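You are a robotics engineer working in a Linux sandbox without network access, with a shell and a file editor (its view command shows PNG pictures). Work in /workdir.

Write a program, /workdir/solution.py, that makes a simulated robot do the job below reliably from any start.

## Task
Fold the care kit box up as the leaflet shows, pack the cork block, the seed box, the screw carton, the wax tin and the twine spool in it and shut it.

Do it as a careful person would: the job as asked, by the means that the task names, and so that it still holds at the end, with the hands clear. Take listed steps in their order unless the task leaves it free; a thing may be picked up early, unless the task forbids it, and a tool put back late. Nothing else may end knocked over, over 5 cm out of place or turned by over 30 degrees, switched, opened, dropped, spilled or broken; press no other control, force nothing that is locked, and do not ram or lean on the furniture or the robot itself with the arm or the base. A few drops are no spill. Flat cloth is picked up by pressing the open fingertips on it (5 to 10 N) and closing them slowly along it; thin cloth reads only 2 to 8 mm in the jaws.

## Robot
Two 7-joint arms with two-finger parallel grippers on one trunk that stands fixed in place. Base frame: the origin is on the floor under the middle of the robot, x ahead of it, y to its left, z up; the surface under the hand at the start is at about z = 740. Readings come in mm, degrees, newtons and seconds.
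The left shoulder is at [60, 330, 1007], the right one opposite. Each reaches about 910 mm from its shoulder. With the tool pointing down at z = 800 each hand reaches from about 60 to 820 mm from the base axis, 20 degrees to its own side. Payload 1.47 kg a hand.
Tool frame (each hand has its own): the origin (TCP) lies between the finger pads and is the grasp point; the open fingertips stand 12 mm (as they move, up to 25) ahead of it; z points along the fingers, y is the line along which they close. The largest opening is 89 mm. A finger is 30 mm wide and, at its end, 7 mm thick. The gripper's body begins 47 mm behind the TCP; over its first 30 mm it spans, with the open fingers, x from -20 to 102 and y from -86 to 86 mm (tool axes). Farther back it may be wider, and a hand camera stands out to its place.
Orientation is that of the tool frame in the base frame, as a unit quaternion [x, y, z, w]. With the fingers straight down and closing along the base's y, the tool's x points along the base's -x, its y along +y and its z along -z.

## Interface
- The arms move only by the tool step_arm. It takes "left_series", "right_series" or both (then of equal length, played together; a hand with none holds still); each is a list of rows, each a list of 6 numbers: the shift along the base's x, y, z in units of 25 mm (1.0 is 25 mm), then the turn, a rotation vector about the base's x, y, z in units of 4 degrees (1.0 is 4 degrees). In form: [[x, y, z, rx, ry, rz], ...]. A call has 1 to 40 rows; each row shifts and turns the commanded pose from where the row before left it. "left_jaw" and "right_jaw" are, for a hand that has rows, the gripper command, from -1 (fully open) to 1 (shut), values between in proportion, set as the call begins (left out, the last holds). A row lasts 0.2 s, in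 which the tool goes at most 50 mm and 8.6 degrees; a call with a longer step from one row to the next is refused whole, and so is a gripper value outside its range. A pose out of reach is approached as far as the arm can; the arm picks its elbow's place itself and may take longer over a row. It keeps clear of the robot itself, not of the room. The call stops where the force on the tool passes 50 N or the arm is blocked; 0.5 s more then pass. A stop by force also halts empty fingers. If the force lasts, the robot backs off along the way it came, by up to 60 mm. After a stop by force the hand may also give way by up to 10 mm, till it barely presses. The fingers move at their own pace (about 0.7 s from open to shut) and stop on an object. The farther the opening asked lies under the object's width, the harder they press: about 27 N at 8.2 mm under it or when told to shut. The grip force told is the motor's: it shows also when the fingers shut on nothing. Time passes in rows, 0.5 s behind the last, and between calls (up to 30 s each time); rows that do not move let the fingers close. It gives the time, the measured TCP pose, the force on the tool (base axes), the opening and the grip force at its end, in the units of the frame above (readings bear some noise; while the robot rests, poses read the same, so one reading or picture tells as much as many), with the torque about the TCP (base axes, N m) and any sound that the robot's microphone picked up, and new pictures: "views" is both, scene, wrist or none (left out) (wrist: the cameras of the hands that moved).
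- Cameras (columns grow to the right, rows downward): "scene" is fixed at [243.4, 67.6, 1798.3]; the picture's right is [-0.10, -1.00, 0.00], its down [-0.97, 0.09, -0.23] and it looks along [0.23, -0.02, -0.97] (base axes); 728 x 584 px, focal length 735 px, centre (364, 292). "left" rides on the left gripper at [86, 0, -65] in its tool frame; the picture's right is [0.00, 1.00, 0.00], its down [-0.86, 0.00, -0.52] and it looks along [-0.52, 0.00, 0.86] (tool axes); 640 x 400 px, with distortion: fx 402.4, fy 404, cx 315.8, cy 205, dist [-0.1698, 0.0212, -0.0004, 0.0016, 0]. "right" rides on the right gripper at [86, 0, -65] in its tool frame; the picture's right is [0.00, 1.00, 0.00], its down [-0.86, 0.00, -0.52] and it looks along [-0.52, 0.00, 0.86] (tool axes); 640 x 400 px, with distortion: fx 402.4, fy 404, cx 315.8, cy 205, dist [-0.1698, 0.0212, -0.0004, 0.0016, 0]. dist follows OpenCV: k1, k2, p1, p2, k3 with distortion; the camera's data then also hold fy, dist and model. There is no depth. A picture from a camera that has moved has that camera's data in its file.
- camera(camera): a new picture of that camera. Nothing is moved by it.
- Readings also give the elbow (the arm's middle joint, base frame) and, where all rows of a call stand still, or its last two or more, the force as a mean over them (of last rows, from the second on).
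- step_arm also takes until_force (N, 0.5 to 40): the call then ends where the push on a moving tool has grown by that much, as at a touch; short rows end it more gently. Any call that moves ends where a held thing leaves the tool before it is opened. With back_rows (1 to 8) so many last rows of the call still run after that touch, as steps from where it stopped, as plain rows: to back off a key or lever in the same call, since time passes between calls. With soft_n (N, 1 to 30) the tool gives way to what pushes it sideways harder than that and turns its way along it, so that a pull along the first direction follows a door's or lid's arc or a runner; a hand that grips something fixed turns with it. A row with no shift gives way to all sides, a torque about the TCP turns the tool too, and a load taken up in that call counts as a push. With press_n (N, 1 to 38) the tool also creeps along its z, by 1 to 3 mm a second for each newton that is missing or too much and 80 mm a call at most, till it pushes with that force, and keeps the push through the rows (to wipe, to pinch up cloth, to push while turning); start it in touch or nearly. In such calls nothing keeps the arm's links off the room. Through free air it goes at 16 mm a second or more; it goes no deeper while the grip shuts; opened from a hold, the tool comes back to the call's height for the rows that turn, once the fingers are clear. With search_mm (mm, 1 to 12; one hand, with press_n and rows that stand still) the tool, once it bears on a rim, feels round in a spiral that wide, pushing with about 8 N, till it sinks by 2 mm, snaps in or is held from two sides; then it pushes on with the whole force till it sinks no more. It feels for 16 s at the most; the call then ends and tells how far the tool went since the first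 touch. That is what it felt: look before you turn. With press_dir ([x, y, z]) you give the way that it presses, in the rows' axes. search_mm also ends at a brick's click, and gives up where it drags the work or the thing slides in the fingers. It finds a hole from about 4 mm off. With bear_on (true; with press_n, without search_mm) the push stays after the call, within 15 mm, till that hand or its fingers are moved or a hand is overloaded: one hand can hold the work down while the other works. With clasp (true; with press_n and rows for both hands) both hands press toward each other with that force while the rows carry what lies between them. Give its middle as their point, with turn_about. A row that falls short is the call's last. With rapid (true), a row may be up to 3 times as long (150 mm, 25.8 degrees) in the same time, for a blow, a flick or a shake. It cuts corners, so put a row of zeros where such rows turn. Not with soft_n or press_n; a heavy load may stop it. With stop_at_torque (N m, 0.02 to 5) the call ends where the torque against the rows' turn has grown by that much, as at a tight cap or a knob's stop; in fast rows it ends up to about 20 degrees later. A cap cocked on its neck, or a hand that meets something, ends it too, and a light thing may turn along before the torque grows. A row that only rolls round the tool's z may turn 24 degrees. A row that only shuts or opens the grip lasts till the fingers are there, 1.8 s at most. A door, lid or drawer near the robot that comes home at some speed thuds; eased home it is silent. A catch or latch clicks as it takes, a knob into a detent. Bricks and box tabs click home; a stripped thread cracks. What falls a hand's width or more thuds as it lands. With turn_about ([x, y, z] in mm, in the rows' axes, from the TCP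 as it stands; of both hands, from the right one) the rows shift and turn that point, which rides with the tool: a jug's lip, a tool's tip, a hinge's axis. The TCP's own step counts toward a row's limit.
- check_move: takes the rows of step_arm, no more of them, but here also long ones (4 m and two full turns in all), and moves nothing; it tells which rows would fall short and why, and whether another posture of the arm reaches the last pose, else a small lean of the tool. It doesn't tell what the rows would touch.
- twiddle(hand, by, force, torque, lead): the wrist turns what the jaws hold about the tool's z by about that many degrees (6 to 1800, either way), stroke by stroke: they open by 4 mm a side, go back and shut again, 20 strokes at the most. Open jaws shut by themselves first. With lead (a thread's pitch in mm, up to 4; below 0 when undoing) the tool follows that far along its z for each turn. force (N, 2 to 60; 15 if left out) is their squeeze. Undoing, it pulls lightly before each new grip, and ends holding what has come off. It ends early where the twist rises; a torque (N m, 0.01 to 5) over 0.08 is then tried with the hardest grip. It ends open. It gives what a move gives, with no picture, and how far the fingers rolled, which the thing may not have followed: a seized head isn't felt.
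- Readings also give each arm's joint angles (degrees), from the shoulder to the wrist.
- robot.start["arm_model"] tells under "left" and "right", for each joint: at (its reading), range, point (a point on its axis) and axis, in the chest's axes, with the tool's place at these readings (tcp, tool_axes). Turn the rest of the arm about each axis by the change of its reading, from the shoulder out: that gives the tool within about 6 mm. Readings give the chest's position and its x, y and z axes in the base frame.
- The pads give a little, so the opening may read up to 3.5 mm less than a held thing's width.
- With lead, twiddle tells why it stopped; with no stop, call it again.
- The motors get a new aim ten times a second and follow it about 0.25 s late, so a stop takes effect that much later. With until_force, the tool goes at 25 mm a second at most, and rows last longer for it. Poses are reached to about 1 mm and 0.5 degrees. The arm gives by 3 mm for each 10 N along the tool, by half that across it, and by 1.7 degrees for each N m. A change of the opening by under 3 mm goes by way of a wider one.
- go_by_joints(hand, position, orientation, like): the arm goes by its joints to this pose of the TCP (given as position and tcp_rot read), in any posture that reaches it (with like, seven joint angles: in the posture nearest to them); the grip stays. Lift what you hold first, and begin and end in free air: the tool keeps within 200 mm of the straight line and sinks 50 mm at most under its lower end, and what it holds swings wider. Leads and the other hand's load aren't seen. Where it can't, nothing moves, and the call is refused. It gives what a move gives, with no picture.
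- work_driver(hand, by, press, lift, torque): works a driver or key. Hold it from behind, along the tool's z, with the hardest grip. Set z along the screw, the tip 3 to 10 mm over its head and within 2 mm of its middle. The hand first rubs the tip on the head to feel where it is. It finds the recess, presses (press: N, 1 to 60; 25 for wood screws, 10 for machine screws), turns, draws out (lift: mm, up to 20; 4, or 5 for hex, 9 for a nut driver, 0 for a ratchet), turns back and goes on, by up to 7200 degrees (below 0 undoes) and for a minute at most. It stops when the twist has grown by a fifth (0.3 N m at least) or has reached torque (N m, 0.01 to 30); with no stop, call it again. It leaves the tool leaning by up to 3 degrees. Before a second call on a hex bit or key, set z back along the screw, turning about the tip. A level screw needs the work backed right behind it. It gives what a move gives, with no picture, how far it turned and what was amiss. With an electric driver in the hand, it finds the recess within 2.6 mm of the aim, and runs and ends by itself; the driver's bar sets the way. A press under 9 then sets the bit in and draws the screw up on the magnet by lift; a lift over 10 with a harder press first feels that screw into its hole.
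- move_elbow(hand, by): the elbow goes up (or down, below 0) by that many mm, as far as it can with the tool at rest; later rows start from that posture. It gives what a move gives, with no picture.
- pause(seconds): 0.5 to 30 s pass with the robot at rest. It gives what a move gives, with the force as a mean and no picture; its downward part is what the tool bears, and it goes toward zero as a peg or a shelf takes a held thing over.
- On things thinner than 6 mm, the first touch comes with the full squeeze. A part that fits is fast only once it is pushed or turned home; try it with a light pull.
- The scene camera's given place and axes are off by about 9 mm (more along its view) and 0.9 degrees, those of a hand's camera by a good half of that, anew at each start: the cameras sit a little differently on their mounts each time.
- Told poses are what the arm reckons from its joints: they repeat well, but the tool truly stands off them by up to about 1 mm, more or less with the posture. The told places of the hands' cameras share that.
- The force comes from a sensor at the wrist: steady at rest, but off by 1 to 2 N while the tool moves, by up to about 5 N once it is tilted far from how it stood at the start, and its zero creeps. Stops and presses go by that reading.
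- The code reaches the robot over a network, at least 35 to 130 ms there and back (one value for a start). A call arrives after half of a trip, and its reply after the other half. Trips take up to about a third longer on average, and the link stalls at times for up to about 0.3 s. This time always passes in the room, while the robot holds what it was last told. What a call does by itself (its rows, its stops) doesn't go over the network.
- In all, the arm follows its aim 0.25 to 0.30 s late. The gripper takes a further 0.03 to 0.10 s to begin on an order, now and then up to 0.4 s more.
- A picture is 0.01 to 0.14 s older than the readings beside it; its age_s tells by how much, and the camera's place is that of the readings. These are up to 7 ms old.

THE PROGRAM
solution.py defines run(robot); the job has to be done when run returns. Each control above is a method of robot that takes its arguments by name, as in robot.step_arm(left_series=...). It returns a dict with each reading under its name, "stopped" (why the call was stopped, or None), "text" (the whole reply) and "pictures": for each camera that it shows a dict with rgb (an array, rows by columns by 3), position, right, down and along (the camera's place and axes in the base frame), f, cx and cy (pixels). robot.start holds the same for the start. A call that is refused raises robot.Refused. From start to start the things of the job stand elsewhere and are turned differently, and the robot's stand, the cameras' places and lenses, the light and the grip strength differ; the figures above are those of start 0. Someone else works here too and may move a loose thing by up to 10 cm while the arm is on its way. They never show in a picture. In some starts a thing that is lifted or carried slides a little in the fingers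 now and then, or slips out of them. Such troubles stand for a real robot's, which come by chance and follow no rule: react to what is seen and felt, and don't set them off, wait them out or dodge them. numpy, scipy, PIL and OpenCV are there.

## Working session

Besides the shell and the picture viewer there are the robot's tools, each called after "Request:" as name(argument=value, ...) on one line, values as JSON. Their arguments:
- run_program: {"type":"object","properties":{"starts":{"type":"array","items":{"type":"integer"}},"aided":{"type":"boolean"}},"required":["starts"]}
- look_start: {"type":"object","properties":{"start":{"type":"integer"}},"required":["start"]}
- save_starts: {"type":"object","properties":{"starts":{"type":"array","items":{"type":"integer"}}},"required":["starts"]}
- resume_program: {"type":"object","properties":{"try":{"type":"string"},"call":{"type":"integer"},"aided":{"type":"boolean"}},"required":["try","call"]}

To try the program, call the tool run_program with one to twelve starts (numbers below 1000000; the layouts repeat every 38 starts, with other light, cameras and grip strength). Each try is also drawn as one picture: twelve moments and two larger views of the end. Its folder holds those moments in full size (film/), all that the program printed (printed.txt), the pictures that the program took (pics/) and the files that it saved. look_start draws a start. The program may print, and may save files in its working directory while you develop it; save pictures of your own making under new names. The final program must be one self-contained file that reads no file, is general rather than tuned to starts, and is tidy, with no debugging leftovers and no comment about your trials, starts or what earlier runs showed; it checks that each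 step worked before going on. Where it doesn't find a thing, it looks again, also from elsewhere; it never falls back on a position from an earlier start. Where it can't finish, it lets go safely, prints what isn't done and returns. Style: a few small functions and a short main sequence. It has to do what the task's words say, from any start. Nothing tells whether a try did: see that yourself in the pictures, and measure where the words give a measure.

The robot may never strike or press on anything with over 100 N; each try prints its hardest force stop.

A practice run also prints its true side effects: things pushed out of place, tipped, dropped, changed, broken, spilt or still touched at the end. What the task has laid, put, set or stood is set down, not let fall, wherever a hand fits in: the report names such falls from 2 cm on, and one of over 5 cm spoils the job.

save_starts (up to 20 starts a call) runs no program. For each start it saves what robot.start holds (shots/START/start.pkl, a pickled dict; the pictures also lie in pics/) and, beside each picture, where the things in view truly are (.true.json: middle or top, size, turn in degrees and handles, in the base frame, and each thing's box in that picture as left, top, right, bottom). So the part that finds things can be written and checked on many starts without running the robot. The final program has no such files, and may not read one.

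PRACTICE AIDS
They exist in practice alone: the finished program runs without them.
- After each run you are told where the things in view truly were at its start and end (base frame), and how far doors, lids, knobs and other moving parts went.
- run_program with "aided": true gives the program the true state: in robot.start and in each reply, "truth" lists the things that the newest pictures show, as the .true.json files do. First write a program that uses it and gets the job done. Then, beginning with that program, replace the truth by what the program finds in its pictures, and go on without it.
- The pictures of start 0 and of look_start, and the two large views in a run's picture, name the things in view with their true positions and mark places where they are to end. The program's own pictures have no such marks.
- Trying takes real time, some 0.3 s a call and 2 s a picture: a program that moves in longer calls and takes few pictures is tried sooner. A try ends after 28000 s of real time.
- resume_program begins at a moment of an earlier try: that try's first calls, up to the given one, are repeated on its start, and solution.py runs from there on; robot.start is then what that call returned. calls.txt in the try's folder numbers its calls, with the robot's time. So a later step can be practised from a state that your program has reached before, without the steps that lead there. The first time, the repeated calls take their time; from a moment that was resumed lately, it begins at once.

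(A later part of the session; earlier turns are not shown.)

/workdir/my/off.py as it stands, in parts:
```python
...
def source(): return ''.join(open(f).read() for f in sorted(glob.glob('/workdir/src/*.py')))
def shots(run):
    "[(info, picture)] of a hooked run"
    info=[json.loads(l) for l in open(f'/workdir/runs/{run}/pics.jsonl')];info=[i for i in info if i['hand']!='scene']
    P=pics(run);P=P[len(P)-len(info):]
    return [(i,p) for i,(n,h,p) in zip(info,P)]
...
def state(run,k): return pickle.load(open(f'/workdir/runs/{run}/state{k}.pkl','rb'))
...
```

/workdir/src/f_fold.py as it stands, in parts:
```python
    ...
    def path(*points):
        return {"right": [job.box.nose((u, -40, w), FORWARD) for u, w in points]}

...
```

```bash
cd /workdir; cat src/i_shut.py; cat my/x_drop.py; ls runs 2>/dev/null | tail -20; ls
```

```text
# ---------------------------------------------------------------- shutting the lid

def lid_finger(job, angle, along=57, lean=0):
    """The right hand's pose with its fingertips on the lid, folded by this angle."""
    return job.box.nose(on_lid(angle, along), turn(ACROSS, lean) @ FORWARD)


def front_fingers(job, point, lean):
    """The left hand's pose with its open fingers' edge at this point by the front wall."""
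    return job.box.nose(point, turn(ACROSS, -lean) @ BACKWARD, ahead=tip_ahead(89))


def brace_front_wall(job):
    """Stand the open left fingers before the front wall, so that the box can't slide."""
    job.rig.move(job.rig.swing("left", *front_fingers(job, (-112, 60, 184), 20), clear=LOOK), gap=89)
    job.rig.move({"left": [front_fingers(job, (u, 0, w), 20) for u, w in ((-97, 94), (-82, 29), (-75.8, 29))]})


def swing_lid_over(job):
    """Push the lid from behind: first the back wall comes upright, then the lid comes over."""
    def poses(*points):
        return [job.box.nose((u, 0, w), FORWARD) for u, w in points]

    job.rig.move({"right": [job.box.tips((150, -170, 210), FORWARD)] + poses((250, 190), (228, 140), (225, 85))}, gap=0)
    job.rig.move({"right": poses((195, 95), (150, 122), (110, 130), (70, 125))
                  + [lid_finger(job, 25, 70), lid_finger(job, 45), lid_finger(job, 58, lean=4),
                     lid_finger(job, 70, lean=8)]}, mm=10)


def tuck_flap(job):
    """Bend the flap's tip in behind the front wall while the lid comes down."""
    def flap_tip(angle):
        return front_fingers(job, on_lid(70, LID) + FLAP * slant(160.5 + angle) - (1.5, 0, 5.3), 8)

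    rig = job.rig
    rig.move({"left": [front_fingers(job, (-92, 0, 35), 20), front_fingers(job, (-90, 0, 62), 8), flap_tip(64)]}, mm=10)
    rig.move({"left": [flap_tip(angle) for angle in (75, 88, 102)]}, mm=4, rest=1)
    rig.move({"right": [lid_finger(job, 76, lean=8)], "left": [front_fingers(job, (-63, 0, 48.5), 8)]}, mm=2)
    rig.move({"right": [lid_finger(job, 83, lean=6)]}, mm=3)
    require(rig.force("right")[2] < 12, "the flap doesn't go in")
    rig.move({"left": [front_fingers(job, (-95, 0, 55), 20)]}, mm=8)


def press_lid_home(job):
    rig = job.rig
    rig.move({"right": [lid_finger(job, 89)]}, mm=3)
    rig.attempt({"right": [lid_finger(job, 96)]}, mm=1, until_force=7)
    rig.call("pause", seconds=8)
    rig.move({"right": [lid_finger(job, 85)]}, mm=3)
    job.rise("left", "right", height=LOOK)


def lid_angle(job):
    """How far the lid is folded; it can lie level only with its wings and its flap inside."""
    job.rig.move(job.rig.swing("left", *front_fingers(job, (-60, 220, 184), 0)) | job.hover("right", 0, -125))
    spots = [(96.3, away) for away in range(90, 135, 4)]
    return fold_angle(job.rig.look("right"), job.box, on_lid(90, 0), UP, -ALONG, spots, least=60, sign=-1)


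def shut_lid(job):
    job.rig.move(job.hover("right", 20, -280))
    job.confirm("left", 10, 120)
    brace_front_wall(job)
    swing_lid_over(job)
    tuck_flap(job)
    press_lid_home(job)
    require(lid_angle(job) > 84, "the lid doesn't stay shut")


# ---------------------------------------------------------------- the whole job

def let_go(job):
    """Set down what a hand carries, open the fingers a little and lift both hands clear, the pinning one last."""
    rig = job.rig
    pinning = next(iter(rig.bearing), "left")
    for hand in (OTHER[pinning], pinning):
        position, tool = rig.pose(hand)
        if hand not in rig.bearing and rig.now[hand + "_grip_force"] > 5 and rig.gap(hand) > 1.2:
            if rig.gap(hand) > THINNEST:
                rig.attempt({hand: [(position + UP * (TABLE - rig.tips(hand)[2]), tool)]}, mm=4, until_force=5)
            rig.grip(hand, rig.gap(hand) + 12)
        for _ in range(3):
            if not rig.attempt({hand: [rig.lifted(hand, LOOK)]}, mm=20):
                break


def insist(job, placing, step, tries=8):
    """Do a step with the box in the place that it needs; where it fails, let go and try again."""
    for tries_left in reversed(range(tries)):
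        try:
            if placing is not job.placing or job.is_moved():
                placing(job)
                job.placing, job.station = placing, job.box
            return step(job)
        except (Trouble, job.rig.robot.Refused):
            let_go(job)
            if not tries_left:
                raise


STEPS = [("finding the flat box", None, survey),
         ("placing the flat box", place_blank, true_cameras),
         ("folding the right side", place_blank, partial(fold_side, hand="right")),
         ("folding the left side", place_blank, partial(fold_side, hand="left")),
         ("folding the left ears", place_blank, partial(fold_ears, hand="left")),
         ("folding the right ears", place_blank, partial(fold_ears, hand="right")),
         ("creasing the front wall", place_blank, crease_front_wall),
         ("locking the front wall", place_blank, lock_front_wall),
         ("folding the right wing", place_for_lid, partial(fold_wing, hand="right")),
         ("folding the flap", place_for_lid, fold_flap),
         ("folding the left wing", place_for_lid, partial(fold_wing, hand="left")),
         ("raising the back wall", place_for_lid, raise_back_wall),
         *[("packing the " + name, place_for_packing, partial(pack, name=name)) for name, *_ in GOODS],
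         ("shutting the lid", place_for_packing, shut_lid)]


def run(robot):
    job = Job(robot)
    for k, (_, placing, step) in enumerate(STEPS):
        try:
            insist(job, placing, step)
        except (Trouble, robot.Refused) as trouble:
            print("Stopped: %s. Not done: %s." % (trouble, "; ".join(name for name, *_ in STEPS[k:])))
            return
    print("The box is folded, packed and shut.")


# dev: each good is dropped once, at a bad place
import random as _rnd
_put0 = put
_DROPPED = set()
def put(job, good):
    if good.name in _DROPPED: return _put0(job, good)
    _DROPPED.add(good.name)
    rig = job.rig
    kinds = ["wall", "edge", "inside", "outside", "in"]
    kind = kinds[(len(_DROPPED) + int(abs(rig.robot.start["left_position"][0]) * 10)) % 5]
    u = good.slot[0]
    stops = [job.box.tips(stop + CARRY * UP, BACKWARD) for stop in route(job, good)]
    if kind == "edge":
        b = _D["truth"]["goods board"]; F = Frame(b["centre"][0], b["centre"][1], b["yaw"])
        way = np.vstack([np.linspace(a, c, 60) for a, c in zip([rig.pose("left")[0], stops[0][0]], [stops[0][0], stops[1][0]])])
        half = np.array(b["size"][:2]) / 2
        p = next((p for p in way if (np.abs(F.local(p)[:2]) > half + 3).any()), way[-1])
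        carry(job, good, {"left": [rig.shifted("left", p)]})
    else:
        carry(job, good, {"left": [rig.shifted("left", position) for position, _ in stops]})
        carry(job, good, rig.swing("left", *stops[-1])); rig.raise_elbow("left")
        v = dict(wall=_rnd.choice((98, 108)), inside=88, outside=117, **{"in": 70})[kind]
        carry(job, good, {"left": [job.box.tips((u, 110, CARRY), BACKWARD), job.box.tips((u, v, CARRY), BACKWARD)]})
    rig.grip("left", good.shape.width + 26); rig.robot.camera(camera="left")
    _log("DROPPED", good.name, kind, job.box.local(rig.tips("left")), "->", job.box.local(_D["truth"][good.name]["centre"]), _D["truth"][good.name].get("tilt"))
    raise Trouble("dropped on purpose")
_insist1 = insist
def insist(job, placing, step):
    try: _insist1(job, placing, step)
    except Trouble:
        if [s[2] for s in STEPS].index(step) < 12: raise
        _log("GAVE UP")
_plh = press_lid_home
def press_lid_home(job):
    k = int(abs(job.rig.robot.start["right_position"][0]) * 10) % 2
    if "lid" in _DROPPED or k: return _plh(job)
    _DROPPED.add("lid"); _log("DROPPED lid lid early -> ")
    job.rise("left", "right", height=LOOK)
062_start5
062_start6
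062_start9
063_start16
064_start11
064_start12
064_start15
064_start16
064_start18
064_start19
064_start4
064_start8
065_start0
065_start17
065_start23
065_start24
065_start41
065_start45
065_start49
065_start54
my
pics
runs
shots
solution.py
src
start0
```

```bash
cd /workdir; ls runs/065_start17 runs/065_start17/pics | head -40; ls runs/065_start17/pics | tail -5; tail -3 runs/065_start17/pics.jsonl | cut -c1-600; cat my/off.py; cat src/b_view.py
```

```text
runs/065_start17:
calls.txt
film
film.png
log.txt
pics
pics.jsonl
printed.txt
solution.py
state1.pkl
state10.pkl
state11.pkl
state12.pkl
state13.pkl
state14.pkl
state15.pkl
state16.pkl
state17.pkl
state2.pkl
state3.pkl
state4.pkl
state5.pkl
state6.pkl
state7.pkl
state8.pkl
state9.pkl

runs/065_start17/pics:
000_left.json
000_left.png
000_right.json
000_right.png
000_scene.json
000_scene.png
005_right.json
005_right.png
008_right.json
008_right.png
010_right.json
010_right.png
585_left.png
589_left.json
589_left.png
602_right.json
602_right.png
{"n": 531, "where": "look<confirm_packed<pack", "hand": "left", "truth": {"care kit box": {"name": "care kit box", "centre": [468.0, -140.0, 741.0], "size": [203.0, 148.0, 3.0], "yaw": -90.0, "tilt": 0, "foot_top_z": [740.0, 743.0]}, "cork block": {"name": "cork block", "centre": [450.0, -198.0, 754.0], "size": [60.0, 34.0, 22.0], "yaw": -179.0, "tilt": 0, "foot_top_z": [743.0, 765.0]}, "inside": {"name": "care kit box inside", "top": [470.0, -140.0, 743.0], "size": [176.0, 111.0], "yaw": -90.0}, "seed box": {"name": "seed box", "centre": [449.0, -141.0, 753.0], "size": [58.0, 36.0, 20.0], "ya
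{"n": 535, "where": "look<locate<confirm", "hand": "left", "truth": {"care kit box": {"name": "care kit box", "centre": [468.0, -140.0, 741.0], "size": [203.0, 148.0, 3.0], "yaw": -90.0, "tilt": 0, "foot_top_z": [740.0, 743.0]}, "cork block": {"name": "cork block", "centre": [450.0, -198.0, 754.0], "size": [60.0, 34.0, 22.0], "yaw": -179.0, "tilt": 0, "foot_top_z": [743.0, 765.0]}, "inside": {"name": "care kit box inside", "top": [470.0, -140.0, 743.0], "size": [176.0, 111.0], "yaw": -90.0}, "seed box": {"name": "seed box", "centre": [449.0, -141.0, 753.0], "size": [58.0, 36.0, 20.0], "yaw": -
{"n": 547, "where": "look<lid_angle<shut_lid", "hand": "right", "truth": {"care kit box": {"name": "care kit box", "centre": [465.0, -147.0, 741.0], "size": [203.0, 148.0, 3.0], "yaw": -93.0, "tilt": 0, "foot_top_z": [740.0, 743.0]}, "cork block": {"name": "cork block", "centre": [444.0, -204.0, 754.0], "size": [60.0, 34.0, 22.0], "yaw": 178.0, "tilt": 0, "foot_top_z": [743.0, 765.0]}, "inside": {"name": "care kit box inside", "top": [467.0, -147.0, 743.0], "size": [176.0, 111.0], "yaw": -93.0}, "seed box": {"name": "seed box", "centre": [446.0, -147.0, 753.0], "size": [58.0, 36.0, 20.0], "yaw
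import sys,glob,json,os,time
sys.path.insert(0,'/workdir/my')
import cam
def loadsrc(*parts):
    g={}
    for p in parts: exec(compile(open(p if '/' in p else f'/workdir/src/{p}.py').read(),p,'exec'),g)
    return g
def pics(run,lo=1,hi=9999):
    out=[]
    for f in sorted(glob.glob(f'/workdir/runs/{run}/pics/*.png')):
        n,h=os.path.basename(f)[:-4].split('_')
        if h in('left','right') and lo<=int(n)<=hi: out.append((int(n),h,cam.load(f)))
    return out
def true_things(n):
    T={}
    for c in ('scene','left','right'):
        for t in json.load(open(f'/workdir/shots/{n}/pics/000_{c}.true.json'))['things']: T[t['name']]=t
    return T
import pickle,numpy as np
np.set_printoptions(precision=1,suppress=True,linewidth=200)
def source(): return ''.join(open(f).read() for f in sorted(glob.glob('/workdir/src/*.py')))
def shots(run):
    "[(info, picture)] of a hooked run"
    info=[json.loads(l) for l in open(f'/workdir/runs/{run}/pics.jsonl')];info=[i for i in info if i['hand']!='scene']
    P=pics(run);P=P[len(P)-len(info):]
    return [(i,p) for i,(n,h,p) in zip(info,P)]
def mkview(g,i,p,mounts):
    v=g['View'](p,i['hand'],mounts[i['hand']]);v.hide_fingers(np.array(i['pose'][0]),g['Rotation'].from_quat(i['pose'][1]).as_matrix(),i['pose'][2]);v.info=i
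    t=i['truth']['care kit box'];v.true=g['Frame'](t['centre'][0],t['centre'][1],g['wrap'](t['yaw']+90));return v
def err(g,f,T): return np.r_[T.local(f.origin)[:2],g['wrap'](f.yaw-T.yaw)]
def state(run,k): return pickle.load(open(f'/workdir/runs/{run}/state{k}.pkl','rb'))
def draw(g,v,frame,edges=None,pts=None):
    import cv2
    im=np.ascontiguousarray(np.nan_to_num(v.rgb,nan=60)[...,::-1].astype(np.uint8))
    if edges is not None:
        o,s=g['trace'](v,edges,frame,3.5)
        for p,a,b in zip(v.pixels(frame.point(edges[:,:3])),o,s):
            if abs(p).max()<3000: cv2.circle(im,(int(p[0]),int(p[1])),2,(0,200,0) if abs(a)<1.8 else (0,0,255) if b else (255,0,0),-1)
    if pts is not None:
        for p in v.pixels(frame.point(pts)).reshape(-1,2): cv2.circle(im,(int(p[0]),int(p[1])),1,(255,255,0),-1)
    return im


# ---------------------------------------------------------------- pictures

class View:
    """A hand camera's picture; mount corrects the camera's place and axes, in its own axes."""

    def __init__(self, picture, hand, mount):
        self.picture, self.hand = picture, hand
        self.rgb = np.array(picture["rgb"], np.float32)
        self.place(mount)

    def place(self, mount):
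        told = np.column_stack([self.picture[axis] for axis in ("right", "down", "along")])
        self.position = self.picture["position"] + told @ mount[:3]
        self.axes = told @ Rotation.from_rotvec(np.radians(mount[3:])).as_matrix()

    def pixels(self, points):
        seen = (points - self.position) @ self.axes
        depth = np.maximum(seen[..., 2], 1.0)
        x, y = seen[..., 0] / depth, seen[..., 1] / depth
        k1, k2, p1, p2, k3 = self.picture["dist"]
        r = np.minimum(x * x + y * y, 1.6)
        bend = 1 + r * (k1 + r * (k2 + r * k3))
        column = x * bend + 2 * p1 * x * y + p2 * (r + 2 * x * x)
        line = y * bend + 2 * p2 * x * y + p1 * (r + 2 * y * y)
        return np.stack([self.picture["cx"] + self.picture["f"] * column,
                         self.picture["cy"] + self.picture["fy"] * line], -1)

    def hide_fingers(self, position, tool, gap):
        for side in (-1, 1):
            for wide, thick, end in ((18, 10, tip_ahead(gap) + 2), (10, 17, tip_ahead(gap) - 7)):
                corners = np.array([(x, side * y, z) for x in (-wide, wide) for y in (gap / 2 - 3, gap / 2 + thick)
                                    for z in (-25, end)])
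                outline = cv2.convexHull(self.pixels(position + corners @ tool.T).astype(np.int32))
                cv2.fillConvexPoly(self.rgb, outline, (np.nan,) * 3)

    def colours(self, points, blur=0.7):
        """The colours at a 2-D array of points; NaN where the picture doesn't show them."""
        pixels = np.clip(self.pixels(points), -50, 5000).astype(np.float32)
        smooth = cv2.GaussianBlur(self.rgb, (0, 0), blur)
        return cv2.remap(smooth, pixels, None, cv2.INTER_LINEAR, borderValue=(np.nan,) * 3)

    def brightness(self, points, blur=0.7):
        return self.colours(points, blur).mean(-1) + 10


def tint(colours):
    """Warmth, greenness and lightness, on a log scale."""
    red, green, blue = np.moveaxis(np.log(colours + 5), -1, 0)
    return np.stack([red - blue, green - (red + blue) / 2, (red + green + blue) / 3], -1)


def grid(xs, ys, height):
    return np.stack(np.broadcast_arrays(xs[:, None], ys[None, :], TABLE + height), -1)


# ---------------------------------------------------------------- finding outlines

# Card is lighter than the table, and yellower than the floor.
CARD_SHADES = np.array([(1 / 3, 1 / 3, 1 / 3), (0.7, 0.7, -0.9), (1, 0, -1)]).T


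def edge_points(lines, height=CARD, spacing=7):
    """Rows of point and normal along lines (u0, v0, u1, v1) that have the brighter side on their left."""
    rows = []
    for u0, v0, u1, v1 in lines:
        count = max(1, round(np.hypot(u1 - u0, v1 - v0) / spacing))
        for share in (np.arange(count) + 0.5) / count:
            rows.append([u0 + share * (u1 - u0), v0 + share * (v1 - v0), height, *unit([v1 - v0, u0 - u1, 0])])
    return np.array(rows)


def on_side(hand, edges):
    """Edges on the left of the box, or their twins on the right."""
    return edges * np.tile([1, SIDE[hand], 1], 2)


def both_sides(edges):
    return np.vstack([on_side(hand, edges) for hand in SIDE])


def slopes(views, xs, ys, height):
    """How clearly the level plane at this height gets brighter along x and along y."""
    total, count = 0.0, 0.0
    for view in views:
        colours = view.colours(grid(xs, ys, height), blur=0.7 * (xs[1] - xs[0]))
        light = np.log(np.maximum(colours @ CARD_SHADES[:, 1], 0) + 10)
        slope = np.array(np.gradient(light))
        slope /= np.hypot(*slope) + 0.08
        total, count = total + np.nan_to_num(slope), count + np.isfinite(slope)
    return (total / np.maximum(count, 1)).astype(np.float32)


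def search(views, edges, around, span, yaws, step):
    """The frame, within span of a place, in which the pictures show these edges best."""
    inner = int(span / step)
    outer = inner + int(np.hypot(edges[:, 0], edges[:, 1]).max() / step) + 2
    offsets = step * np.arange(-outer, outer + 1)
    maps = {w: slopes(views, around.x + offsets, around.y + offsets, w) for w in set(edges[:, 2])}
    best, size = (-np.inf, None), 2 * inner + 1
    for yaw in yaws:
        axes = turn(UP, yaw)
        cells = np.round(edges[:, :3] @ axes.T / step).astype(int) + outer - inner
        score = np.zeros((size, size), np.float32)
        for (i, j, _), (nx, ny, _), w in zip(cells, (edges[:, 3:] @ axes.T).tolist(), edges[:, 2]):
            score -= nx * maps[w][0, i:i + size, j:j + size] + ny * maps[w][1, i:i + size, j:j + size]
        i, j = np.unravel_index(score.argmax(), score.shape)
        if score[i, j] > best[0]:
            best = score[i, j], Frame(around.x + (i - inner) * step, around.y + (j - inner) * step, yaw)
    return best[1]


def trace(view, edges, frame, window):
    """For each edge point: how far along its normal the edge shows (NaN if it doesn't), and if it is in sight."""
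    steps = np.arange(-window - 1.5, window + 1.6, 0.25)
    lines = edges[:, None, :3] + steps[:, None] * edges[:, None, 3:]
    along = np.cross(edges[:, None, 3:], UP)
    colours = np.mean([view.colours(frame.point(lines + shift * along)) for shift in (-2.4, -1.2, 0, 1.2, 2.4)], 0)
    in_sight = np.isfinite(colours).all((1, 2))
    shades = np.maximum(np.nan_to_num(colours) @ CARD_SHADES, 0) + 12
    inside, outside = shades[:, :-12], shades[:, 12:]
    peak = (inside - outside + shades[:, 4:-8] - shades[:, 8:-4]).max(-1).argmax(1)
    clear = (inside / outside).max(-1)[np.arange(len(peak)), peak] > 1.1
    found = in_sight & clear & (peak > 0) & (peak < inside.shape[1] - 1)
    return np.where(found, steps[peak + 6], np.nan), in_sight & (shades[..., 0].max(1) > 55)


def refine(views, edges, frame, mounts=None, windows=(4, 2.5)):
    """Fit the frame to the traced edges; with mounts given, fit the cameras' mounts as well."""
    hands = list(mounts or ())
    for window in windows:
        marks = []
        for view in views:
            offset = trace(view, edges, frame, window)[0]
            model, offset = edges[np.isfinite(offset)], offset[np.isfinite(offset), None]
            spots = model[:, :3] + offset * model[:, 3:]
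            pixels = view.pixels(frame.point(spots))
            along = view.pixels(frame.point(spots + np.cross(model[:, 3:], UP))) - pixels
            across = along[:, ::-1] * [1, -1] / np.linalg.norm(along, axis=1, keepdims=True)
            marks.append((view, model[:, :3], pixels, across))

        def misfit(values):
            for k, hand in enumerate(hands):
                for view in views:
                    if view.hand == hand:
                        view.place(values[3 + 6 * k:9 + 6 * k])
            moved = Frame(*values[:3])
            errors = [((view.pixels(moved.point(points)) - pixels) * across).sum(1)
                      for view, points, pixels, across in marks]
            return np.concatenate(errors + [(values - first) * inertia])

        first = np.concatenate([[frame.x, frame.y, frame.yaw]] + [mounts[hand] for hand in hands])
        inertia = np.repeat([0.05] + [0.3, 1] * len(hands), 3)
        values = least_squares(misfit, first, loss="cauchy", f_scale=window / 3, x_scale="jac").x
        misfit(values)
        frame = Frame(*values[:3])
        for k, hand in enumerate(hands):
            mounts[hand] = values[3 + 6 * k:9 + 6 * k]
    return frame


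def agreement(views, edges, frame):
    """The share of the edge points in sight that lie on an edge, in the direction where it is least."""
    matched, seen = np.zeros(2), np.zeros(2)
    for view in views:
        offset, in_sight = trace(view, edges, frame, 3.5)
        matched += (edges[np.abs(np.nan_to_num(offset, nan=9)) < 1.8, 3:5] ** 2).sum(0)
        seen += (edges[in_sight, 3:5] ** 2).sum(0)
    return (matched / np.maximum(seen, 8)).min()


def shows(view, edges, frame, within=3):
    """Whether the picture shows most of these edges."""
    return np.mean(np.abs(np.nan_to_num(trace(view, edges, frame, within + 1)[0], nan=99)) < within) > 0.5


def fold_angle(view, frame, hinge, out, up, spots, least, sign=1):
    """How far a panel is folded from out toward up: where its edge, swung through the picture, meets a step in light.

    The spots on its edge are given as lengths along the hinge and away from it. With no step, the least angle is told.
    """
    angles = np.arange(least - 2, 120)
    arc = np.outer(np.cos(np.radians(angles)), out) + np.outer(np.sin(np.radians(angles)), up)
    light = view.brightness(frame.point([hinge + along * np.cross(out, up) + away * arc for along, away in spots]))
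    steps = sign * np.nan_to_num(light[:, 4:] - light[:, :-4]).mean(0)
    return angles[2 + steps.argmax()] if steps.max() > 14 else least
```

```bash
cd /workdir; cat src/a_rig.py src/c_model.py
```

```text
"""Fold the care kit box, pack the five goods in it and shut it.

Lengths are in mm, angles in degrees. In the box's frame u runs from the middle
of its base toward the lid, v to the left and w up from the table.
"""
import re
from functools import partial

import cv2
import numpy as np
from scipy.optimize import least_squares
from scipy.spatial.transform import Rotation

TABLE = 740.0
CARD = 2.7
TIP = 24.5            # shut fingertips, ahead of the TCP
HALF_FINGER = 15.0
WRIST = 240.0         # wrist, behind the TCP
REACH = 700.0         # wrist, from the shoulder
GIVE = 0.95           # of an arm that bears on the table, for each newton
ALONG, ACROSS, UP = np.eye(3)
SIDE = {"left": 1, "right": -1}
OTHER = {"left": "right", "right": "left"}
SLID_OUT = "left the tool"
SHOULDER = {"left": np.array([60.0, 330.0, 1007.0]), "right": np.array([60.0, -330.0, 1007.0])}


class Trouble(Exception):
    """A step of the job could not be done."""


def require(condition, complaint):
    if not condition:
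        raise Trouble(complaint)


# ---------------------------------------------------------------- geometry

def unit(vector):
    return np.asarray(vector, float) / np.linalg.norm(vector)


def turn(axis, angle):
    return Rotation.from_rotvec(unit(axis) * np.radians(angle)).as_matrix()


def heading(angle):
    return turn(UP, angle)[:, 0]


def bearing(vector):
    return np.degrees(np.arctan2(vector[1], vector[0]))


def wrap(angle, period=360):
    return (angle + period / 2) % period - period / 2


def down(azimuth):
    """Tool axes with the fingers straight down and the camera toward this azimuth."""
    return turn(UP, azimuth) @ np.diag([1.0, -1.0, -1.0])


def outward(hand):
    return down(90 * SIDE[hand])


def tip_ahead(gap):
    """How far the fingertips stand ahead of the TCP at this opening."""
    return 25 - 13 * ((gap - 12) / 77) ** 2


class Frame:
    """A place and a heading on the table."""

    def __init__(self, x, y, yaw=0.0):
        self.x, self.y, self.yaw = x, y, yaw
        self.origin = np.array([x, y, TABLE])
        self.axes = turn(UP, yaw)

    def point(self, local):
        return self.origin + np.asarray(local, float) @ self.axes.T

    def local(self, point):
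        return (np.asarray(point, float) - self.origin) @ self.axes

    def is_near(self, other, mm, degrees):
        return np.linalg.norm(self.origin - other.origin) < mm and abs(wrap(self.yaw - other.yaw)) < degrees

    def tips(self, local, tool):
        """The pose that has the middle of the shut fingertips at this point."""
        return self.point(local - TIP * tool[:, 2]), self.axes @ tool

    def nose(self, local, tool, ahead=TIP):
        """The pose that has the fingertips' edge that faces away from the camera at this point."""
        return self.point(local - ahead * tool[:, 2] + HALF_FINGER * tool[:, 0]), self.axes @ tool

    def pad(self, local, tool, gap):
        """The pose that has the tip of the pad that is nearer to the robot at this point."""
        across = tool[:, 1] * np.sign(tool[0, 1])
        return self.point(local - tip_ahead(gap) * tool[:, 2] + gap / 2 * across), self.axes @ tool


ROOM = Frame(0.0, 0.0)


def roll(hand, position, tool):
    """The camera's azimuth, counted from the way that the arm points."""
    return wrap(bearing(tool[:, 0]) - bearing(position - SHOULDER[hand]))


def within_reach(hand, position, tool):
    """Lean the tool about its fingertips as little as the arm's reach needs."""
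    tips = position + TIP * tool[:, 2]
    axis = np.cross(UP, SHOULDER[hand] - position)
    for lean in range(26):
        leaned = turn(axis, lean) @ tool
        if np.linalg.norm(tips - (TIP + WRIST) * leaned[:, 2] - SHOULDER[hand]) <= REACH:
            break
    return tips - TIP * leaned[:, 2], leaned


def row(shift, spin=(0, 0, 0)):
    return [*(np.asarray(shift, float) / 25), *(np.asarray(spin, float) / 4)]


STILL = row((0, 0, 0))


# ---------------------------------------------------------------- the robot

class Rig:
    """The robot, its latest readings and what is known of its hand cameras."""

    def __init__(self, robot):
        self.robot = robot
        self.now = robot.start
        self.mounts = {hand: np.zeros(6) for hand in SIDE}
        self.bearing = {}

    def call(self, control, **arguments):
        self.now = getattr(self.robot, control)(**arguments)
        return self.now["stopped"]

    def pose(self, hand):
        tool = Rotation.from_quat(self.now[hand + "_tcp_rot"]).as_matrix()
        return np.array(self.now[hand + "_position"], float), tool

    def tips(self, hand):
        position, tool = self.pose(hand)
        return position + TIP * tool[:, 2]

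    def force(self, hand):
        return np.array(self.now[hand + "_contact_force"], float)

    def gap(self, hand):
        return self.now[hand + "_finger_gap"]

    def wound(self, hand):
        """The wrist's roll as it stands, which may be over half a turn."""
        joint = SIDE[hand] * self.now[hand + "_joint angles"][6]
        return joint + wrap(roll(hand, *self.pose(hand)) - joint)

    def raise_elbow(self, hand):
        """Put the elbow back up if rolling the wrist has swung it out."""
        if abs(self.now[hand + "_joint angles"][2]) > 35:
            self.call("move_elbow", hand=hand, by=150)

    def look(self, hand):
        self.raise_elbow(hand)
        view = View(self.robot.camera(camera=hand)["pictures"][hand], hand, self.mounts[hand])
        view.hide_fingers(*self.pose(hand), self.gap(hand))
        return view

    def settle(self, hand, position, tool):
        """Go by the joints to a pose, with the elbow up and the wrist unwound."""
        side = SIDE[hand]
        like = [-side * bearing(position - SHOULDER[hand]), 15, 0, 110, 0, 60, side * roll(hand, position, tool)]
        self.call("go_by_joints", hand=hand, position=position.tolist(),
                  orientation=Rotation.from_matrix(tool).as_quat().tolist(), like=[float(a) for a in like])

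    def rows(self, paths, mm, degrees):
        """Rows that take each hand through its poses, the hands keeping in step."""
        at = {hand: self.pose(hand) for hand in paths}
        rows = {hand: [] for hand in paths}
        for k in range(max(map(len, paths.values()))):
            legs = {}
            for hand, path in paths.items():
                goal = within_reach(hand, *path[min(k, len(path) - 1)])
                spin = Rotation.from_matrix(goal[1] @ at[hand][1].T).as_rotvec()
                legs[hand] = goal[0] - at[hand][0], np.degrees(spin)
                at[hand] = goal
            count = 1 + int(max(max(np.linalg.norm(shift) / mm, np.linalg.norm(spin) / degrees)
                                for shift, spin in legs.values()))
            for hand, (shift, spin) in legs.items():
                rows[hand] += [row(shift / count, spin / count)] * count
        return rows

    def play(self, rows, gap=None, **options):
        """Play the rows; tell why they were stopped, if they were."""
        for first in range(0, len(next(iter(rows.values()))), 40):
            arguments = {hand + "_series": series[first:first + 40] for hand, series in rows.items()}
            if gap is not None and first == 0:
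                arguments.update({hand + "_jaw": float(np.clip(1 - gap / 44.5, -1, 1)) for hand in rows})
            stopped = self.call("step_arm", **arguments, **options)
            if stopped:
                return stopped
        return None

    def attempt(self, paths, mm=40, degrees=8, gap=None, rest=0, **options):
        """Move along the paths; tell why their end was not reached, if it wasn't."""
        self.ease_off(*paths)
        rows = self.rows(paths, mm, degrees)
        stopped = self.play({hand: series + [STILL] * rest for hand, series in rows.items()}, gap, **options)
        short = max(np.linalg.norm(self.pose(hand)[0] - within_reach(hand, *path[-1])[0]) for hand, path in paths.items())
        return stopped or ("the place is out of reach" if "out of reach" in self.now["text"] and short > 6 else None)

    def move(self, paths, **options):
        """Move along the paths to their end, also when card slides out of the fingers on the way."""
        for _ in range(4):
            stopped = self.attempt(paths, **options)
            if not stopped or SLID_OUT not in stopped:
                break
            for hand, push in self.bearing.items():
                if self.force(hand)[2] < np.linalg.norm(push) / 2:
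                    self.bear_on(hand, push)
            paths = {hand: path[np.argmin([np.linalg.norm(pose[0] - self.pose(hand)[0]) for pose in path]):]
                     for hand, path in paths.items()}
        require(not stopped, stopped)

    def lifted(self, hand, height):
        """The hand's pose, raised until its fingertips are at least this high."""
        position, tool = self.pose(hand)
        return position + UP * max(0, TABLE + height - self.tips(hand)[2]), tool

    def shifted(self, hand, position):
        """The hand's pose at another place, with the wrist's roll kept."""
        start, tool = self.pose(hand)
        return position, turn(UP, bearing(position - SHOULDER[hand]) - bearing(start - SHOULDER[hand])) @ tool

    def swing(self, hand, position, tool, clear=0):
        """A path up to a clear height and over to a pose, the wrist rolling the way that its joint allows."""
        start, now = self.lifted(hand, clear)
        change = roll(hand, position, tool) - self.wound(hand)
        shares = (0, 1 / 3, 2 / 3) if abs(change) > 120 else (0,)
        return {hand: [(start + (position - start) * share, turn(UP, change * share) @ now) for share in shares]
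                + [(position, tool)]}

    def grip(self, hand, gap):
        self.play({hand: [STILL] * 4}, gap)
        return self.gap(hand)

    def press(self, hand, newtons, direction, rows, **options):
        """Play the rows while pressing, also on from where card slides out of the fingers."""
        for _ in range(4):
            stopped = self.play({hand: rows}, press_n=newtons, press_dir=unit(direction).tolist(), **options)
            if not stopped or SLID_OUT not in stopped:
                break
            rows = rows[int(re.search(r"\d+", stopped).group()) - 1:]
        require(not stopped, stopped)

    def bear_on(self, hand, push):
        """Push with this force and keep pushing while the other hand works."""
        newtons = float(np.linalg.norm(push))
        self.press(hand, newtons, push, [STILL] * 9, bear_on=True)
        self.bearing[hand] = push
        require(self.force(hand)[2] > newtons / 2 and abs(self.tips(hand)[2] - TABLE) < 10,
                "the %s hand doesn't hold the box down" % hand)

    def ease_off(self, *hands):
        """Take a lasting push back the way it was put on, so that the fingers don't drag the card."""
        for hand in hands:
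            if hand in self.bearing:
                self.play({hand: [row(-GIVE * self.bearing.pop(hand) / 3)] * 3})


# ---------------------------------------------------------------- the box

# The left half of each panel's cut edge while it lies flat.
CUTS = {
    "flap": edge_points([(290.6, 0, 290.6, 79), (287.9, 81.7, 256.8, 92.2)]),
    "wing": edge_points([(247.6, 101.7, 236.7, 129.6), (231.7, 132.2, 162.7, 132.2),
                         (158.8, 130.4, 146.7, 124), (146.7, 124, 134.2, 115.1)]),
    "back wall": edge_points([(115, 101.7, 78, 101.7)]),
    "front wall": edge_points([(-78, 101.7, -115, 101.7)]),
    "back ear": edge_points([(121.9, 116, 121.9, 132), (117.3, 135.2, 101.1, 143.2), (97, 142.9, 72, 142.9)]),
    "side": edge_points([(69, 145, -69, 145)]),
    "front ear": edge_points([(-73, 142.9, -104, 142.9), (-108.1, 142.1, -124.1, 134.1), (-126.4, 132, -126.4, 107)]),
    "inner wall": edge_points([(-129.3, 98.7, -163.3, 96.2), (-164.8, 95, -164.8, 76),
                               (-167.8, 70, -167.8, 42), (-164.8, 36, -164.8, 0)]),
    "slot": edge_points([(-65, 73, -65, 40), (-69.4, 40, -69.4, 73)]),
}
BEHIND_EARS = ("front wall", "back wall")
BLANK = both_sides(np.vstack([cut for panel, cut in CUTS.items() if panel not in BEHIND_EARS]))
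BREADTH = (-168, -127, -126, 120, 238, 256, 291), (100, 102, 147, 147, 135, 96, 84)
# What the left camera sees of the folded tray: the front wall's top, and the near side's top and foot.
WALL_TOP = edge_points([(-75.4, 90, -75.4, -90), (-68.1, -90, -68.1, 90)], height=46, spacing=14)
WALL_MIDDLE = WALL_TOP[np.abs(WALL_TOP[:, 1]) < 45]
TRAY = np.vstack([WALL_TOP, edge_points([(62, 103, -60, 103)], height=44.8),
                  edge_points([(62, 101.5, -60, 101.5)], height=0, spacing=12)])
BACK_HINGE = np.array([74, 0, CARD / 2])
FLAP_HINGE = np.array([256, 0, CARD / 2])
WALL, LID, FLAP = 43.3, 138.7, 35.0


def slant(angle):
    """The direction that rises from u toward w by this angle."""
    return np.array([np.cos(np.radians(angle)), 0, np.sin(np.radians(angle))])


def on_lid(angle, along):
    """The point this far along the lid's outer face, the lid folded by this angle on an upright back wall."""
    return BACK_HINGE + WALL * slant(90.5) + along * slant(90.5 + angle) + CARD / 2 * slant(0.5 + angle)


def flanks(*lines):
    """Points along lines on the left of the box, and their twins on the right."""
    return both_sides(edge_points(lines, height=0))[:, :3]


WALLS = flanks((-70, 0, -70, 102), (-70, 102, 70, 102), (70, 102, 70, 60))

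# What the box and the hands need of the table at each stage.
TRAY_ROOM = np.vstack([BLANK[:, :3], flanks((20, 178, -20, 178))])
LID_ROOM = flanks((-76, 110, 130, 110), (130, 132, 290, 132), (180, 166, 216, 166), (290, 50, 420, 50))
PACKING_ROOM = flanks((-76, 112, 80, 112), (90, 150, 215, 150), (215, 60, 360, 60))
```

```bash
cd /workdir; cat my/sheet.py; python3 - <<'E'
import sys; sys.path.insert(0,'my')
from off import *
import cv2
g={}; exec(source(),g)
ims=[]
for r in ['065_start17','065_start24','065_start41','065_start0','065_start23','065_start45']:
    S=[s for s in shots(r) if 'lid_angle' in s[0]['where']]
    i,p=S[-1]
    st=state(r,17)
    print(r, type(st), list(st.keys()) if isinstance(st,dict) else None)
    ims.append(np.array(p['rgb'])[...,::-1])
im=np.vstack([np.hstack(ims[:2]),np.hstack(ims[2:4]),np.hstack(ims[4:])])
cv2.imwrite('pics/lid_a.png',im)
E
```

```text
import sys,cv2,numpy as np
def sheet(files,out,cols=3,scale=1.0,labels=None):
    ims=[cv2.imread(f) if isinstance(f,str) else f for f in files]
    ims=[cv2.resize(i,None,fx=scale,fy=scale,interpolation=cv2.INTER_AREA if scale<1 else cv2.INTER_CUBIC) for i in ims]
    h=max(i.shape[0] for i in ims);w=max(i.shape[1] for i in ims)
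    rows=(len(ims)+cols-1)//cols
    S=np.zeros((rows*h,cols*w,3),np.uint8)
    for k,i in enumerate(ims):
        S[k//cols*h:k//cols*h+i.shape[0],k%cols*w:k%cols*w+i.shape[1]]=i
        l=labels[k] if labels else (files[k][-28:] if isinstance(files[k],str) else str(k))
        cv2.putText(S,l,(k%cols*w+4,k//cols*h+14),0,0.45,(0,255,255),1)
    cv2.imwrite(out,S)
if __name__=='__main__':
    sheet(sys.argv[4:],sys.argv[1],int(sys.argv[2]),float(sys.argv[3]))
065_start17 <class 'dict'> ['mounts', 'flat', 'box', 'station', 'placing', 'ground', 'n', 'goods']
065_start24 <class 'dict'> ['mounts', 'flat', 'box', 'station', 'placing', 'ground', 'n', 'goods']
065_start41 <class 'dict'> ['mounts', 'flat', 'box', 'station', 'placing', 'ground', 'n', 'goods']
065_start0 <class 'dict'> ['mounts', 'flat', 'box', 'station', 'placing', 'ground', 'n', 'goods']
065_start23 <class 'dict'> ['mounts', 'flat', 'box', 'station', 'placing', 'ground', 'n', 'goods']
065_start45 <class 'dict'> ['mounts', 'flat', 'box', 'station', 'placing', 'ground', 'n', 'goods']
```

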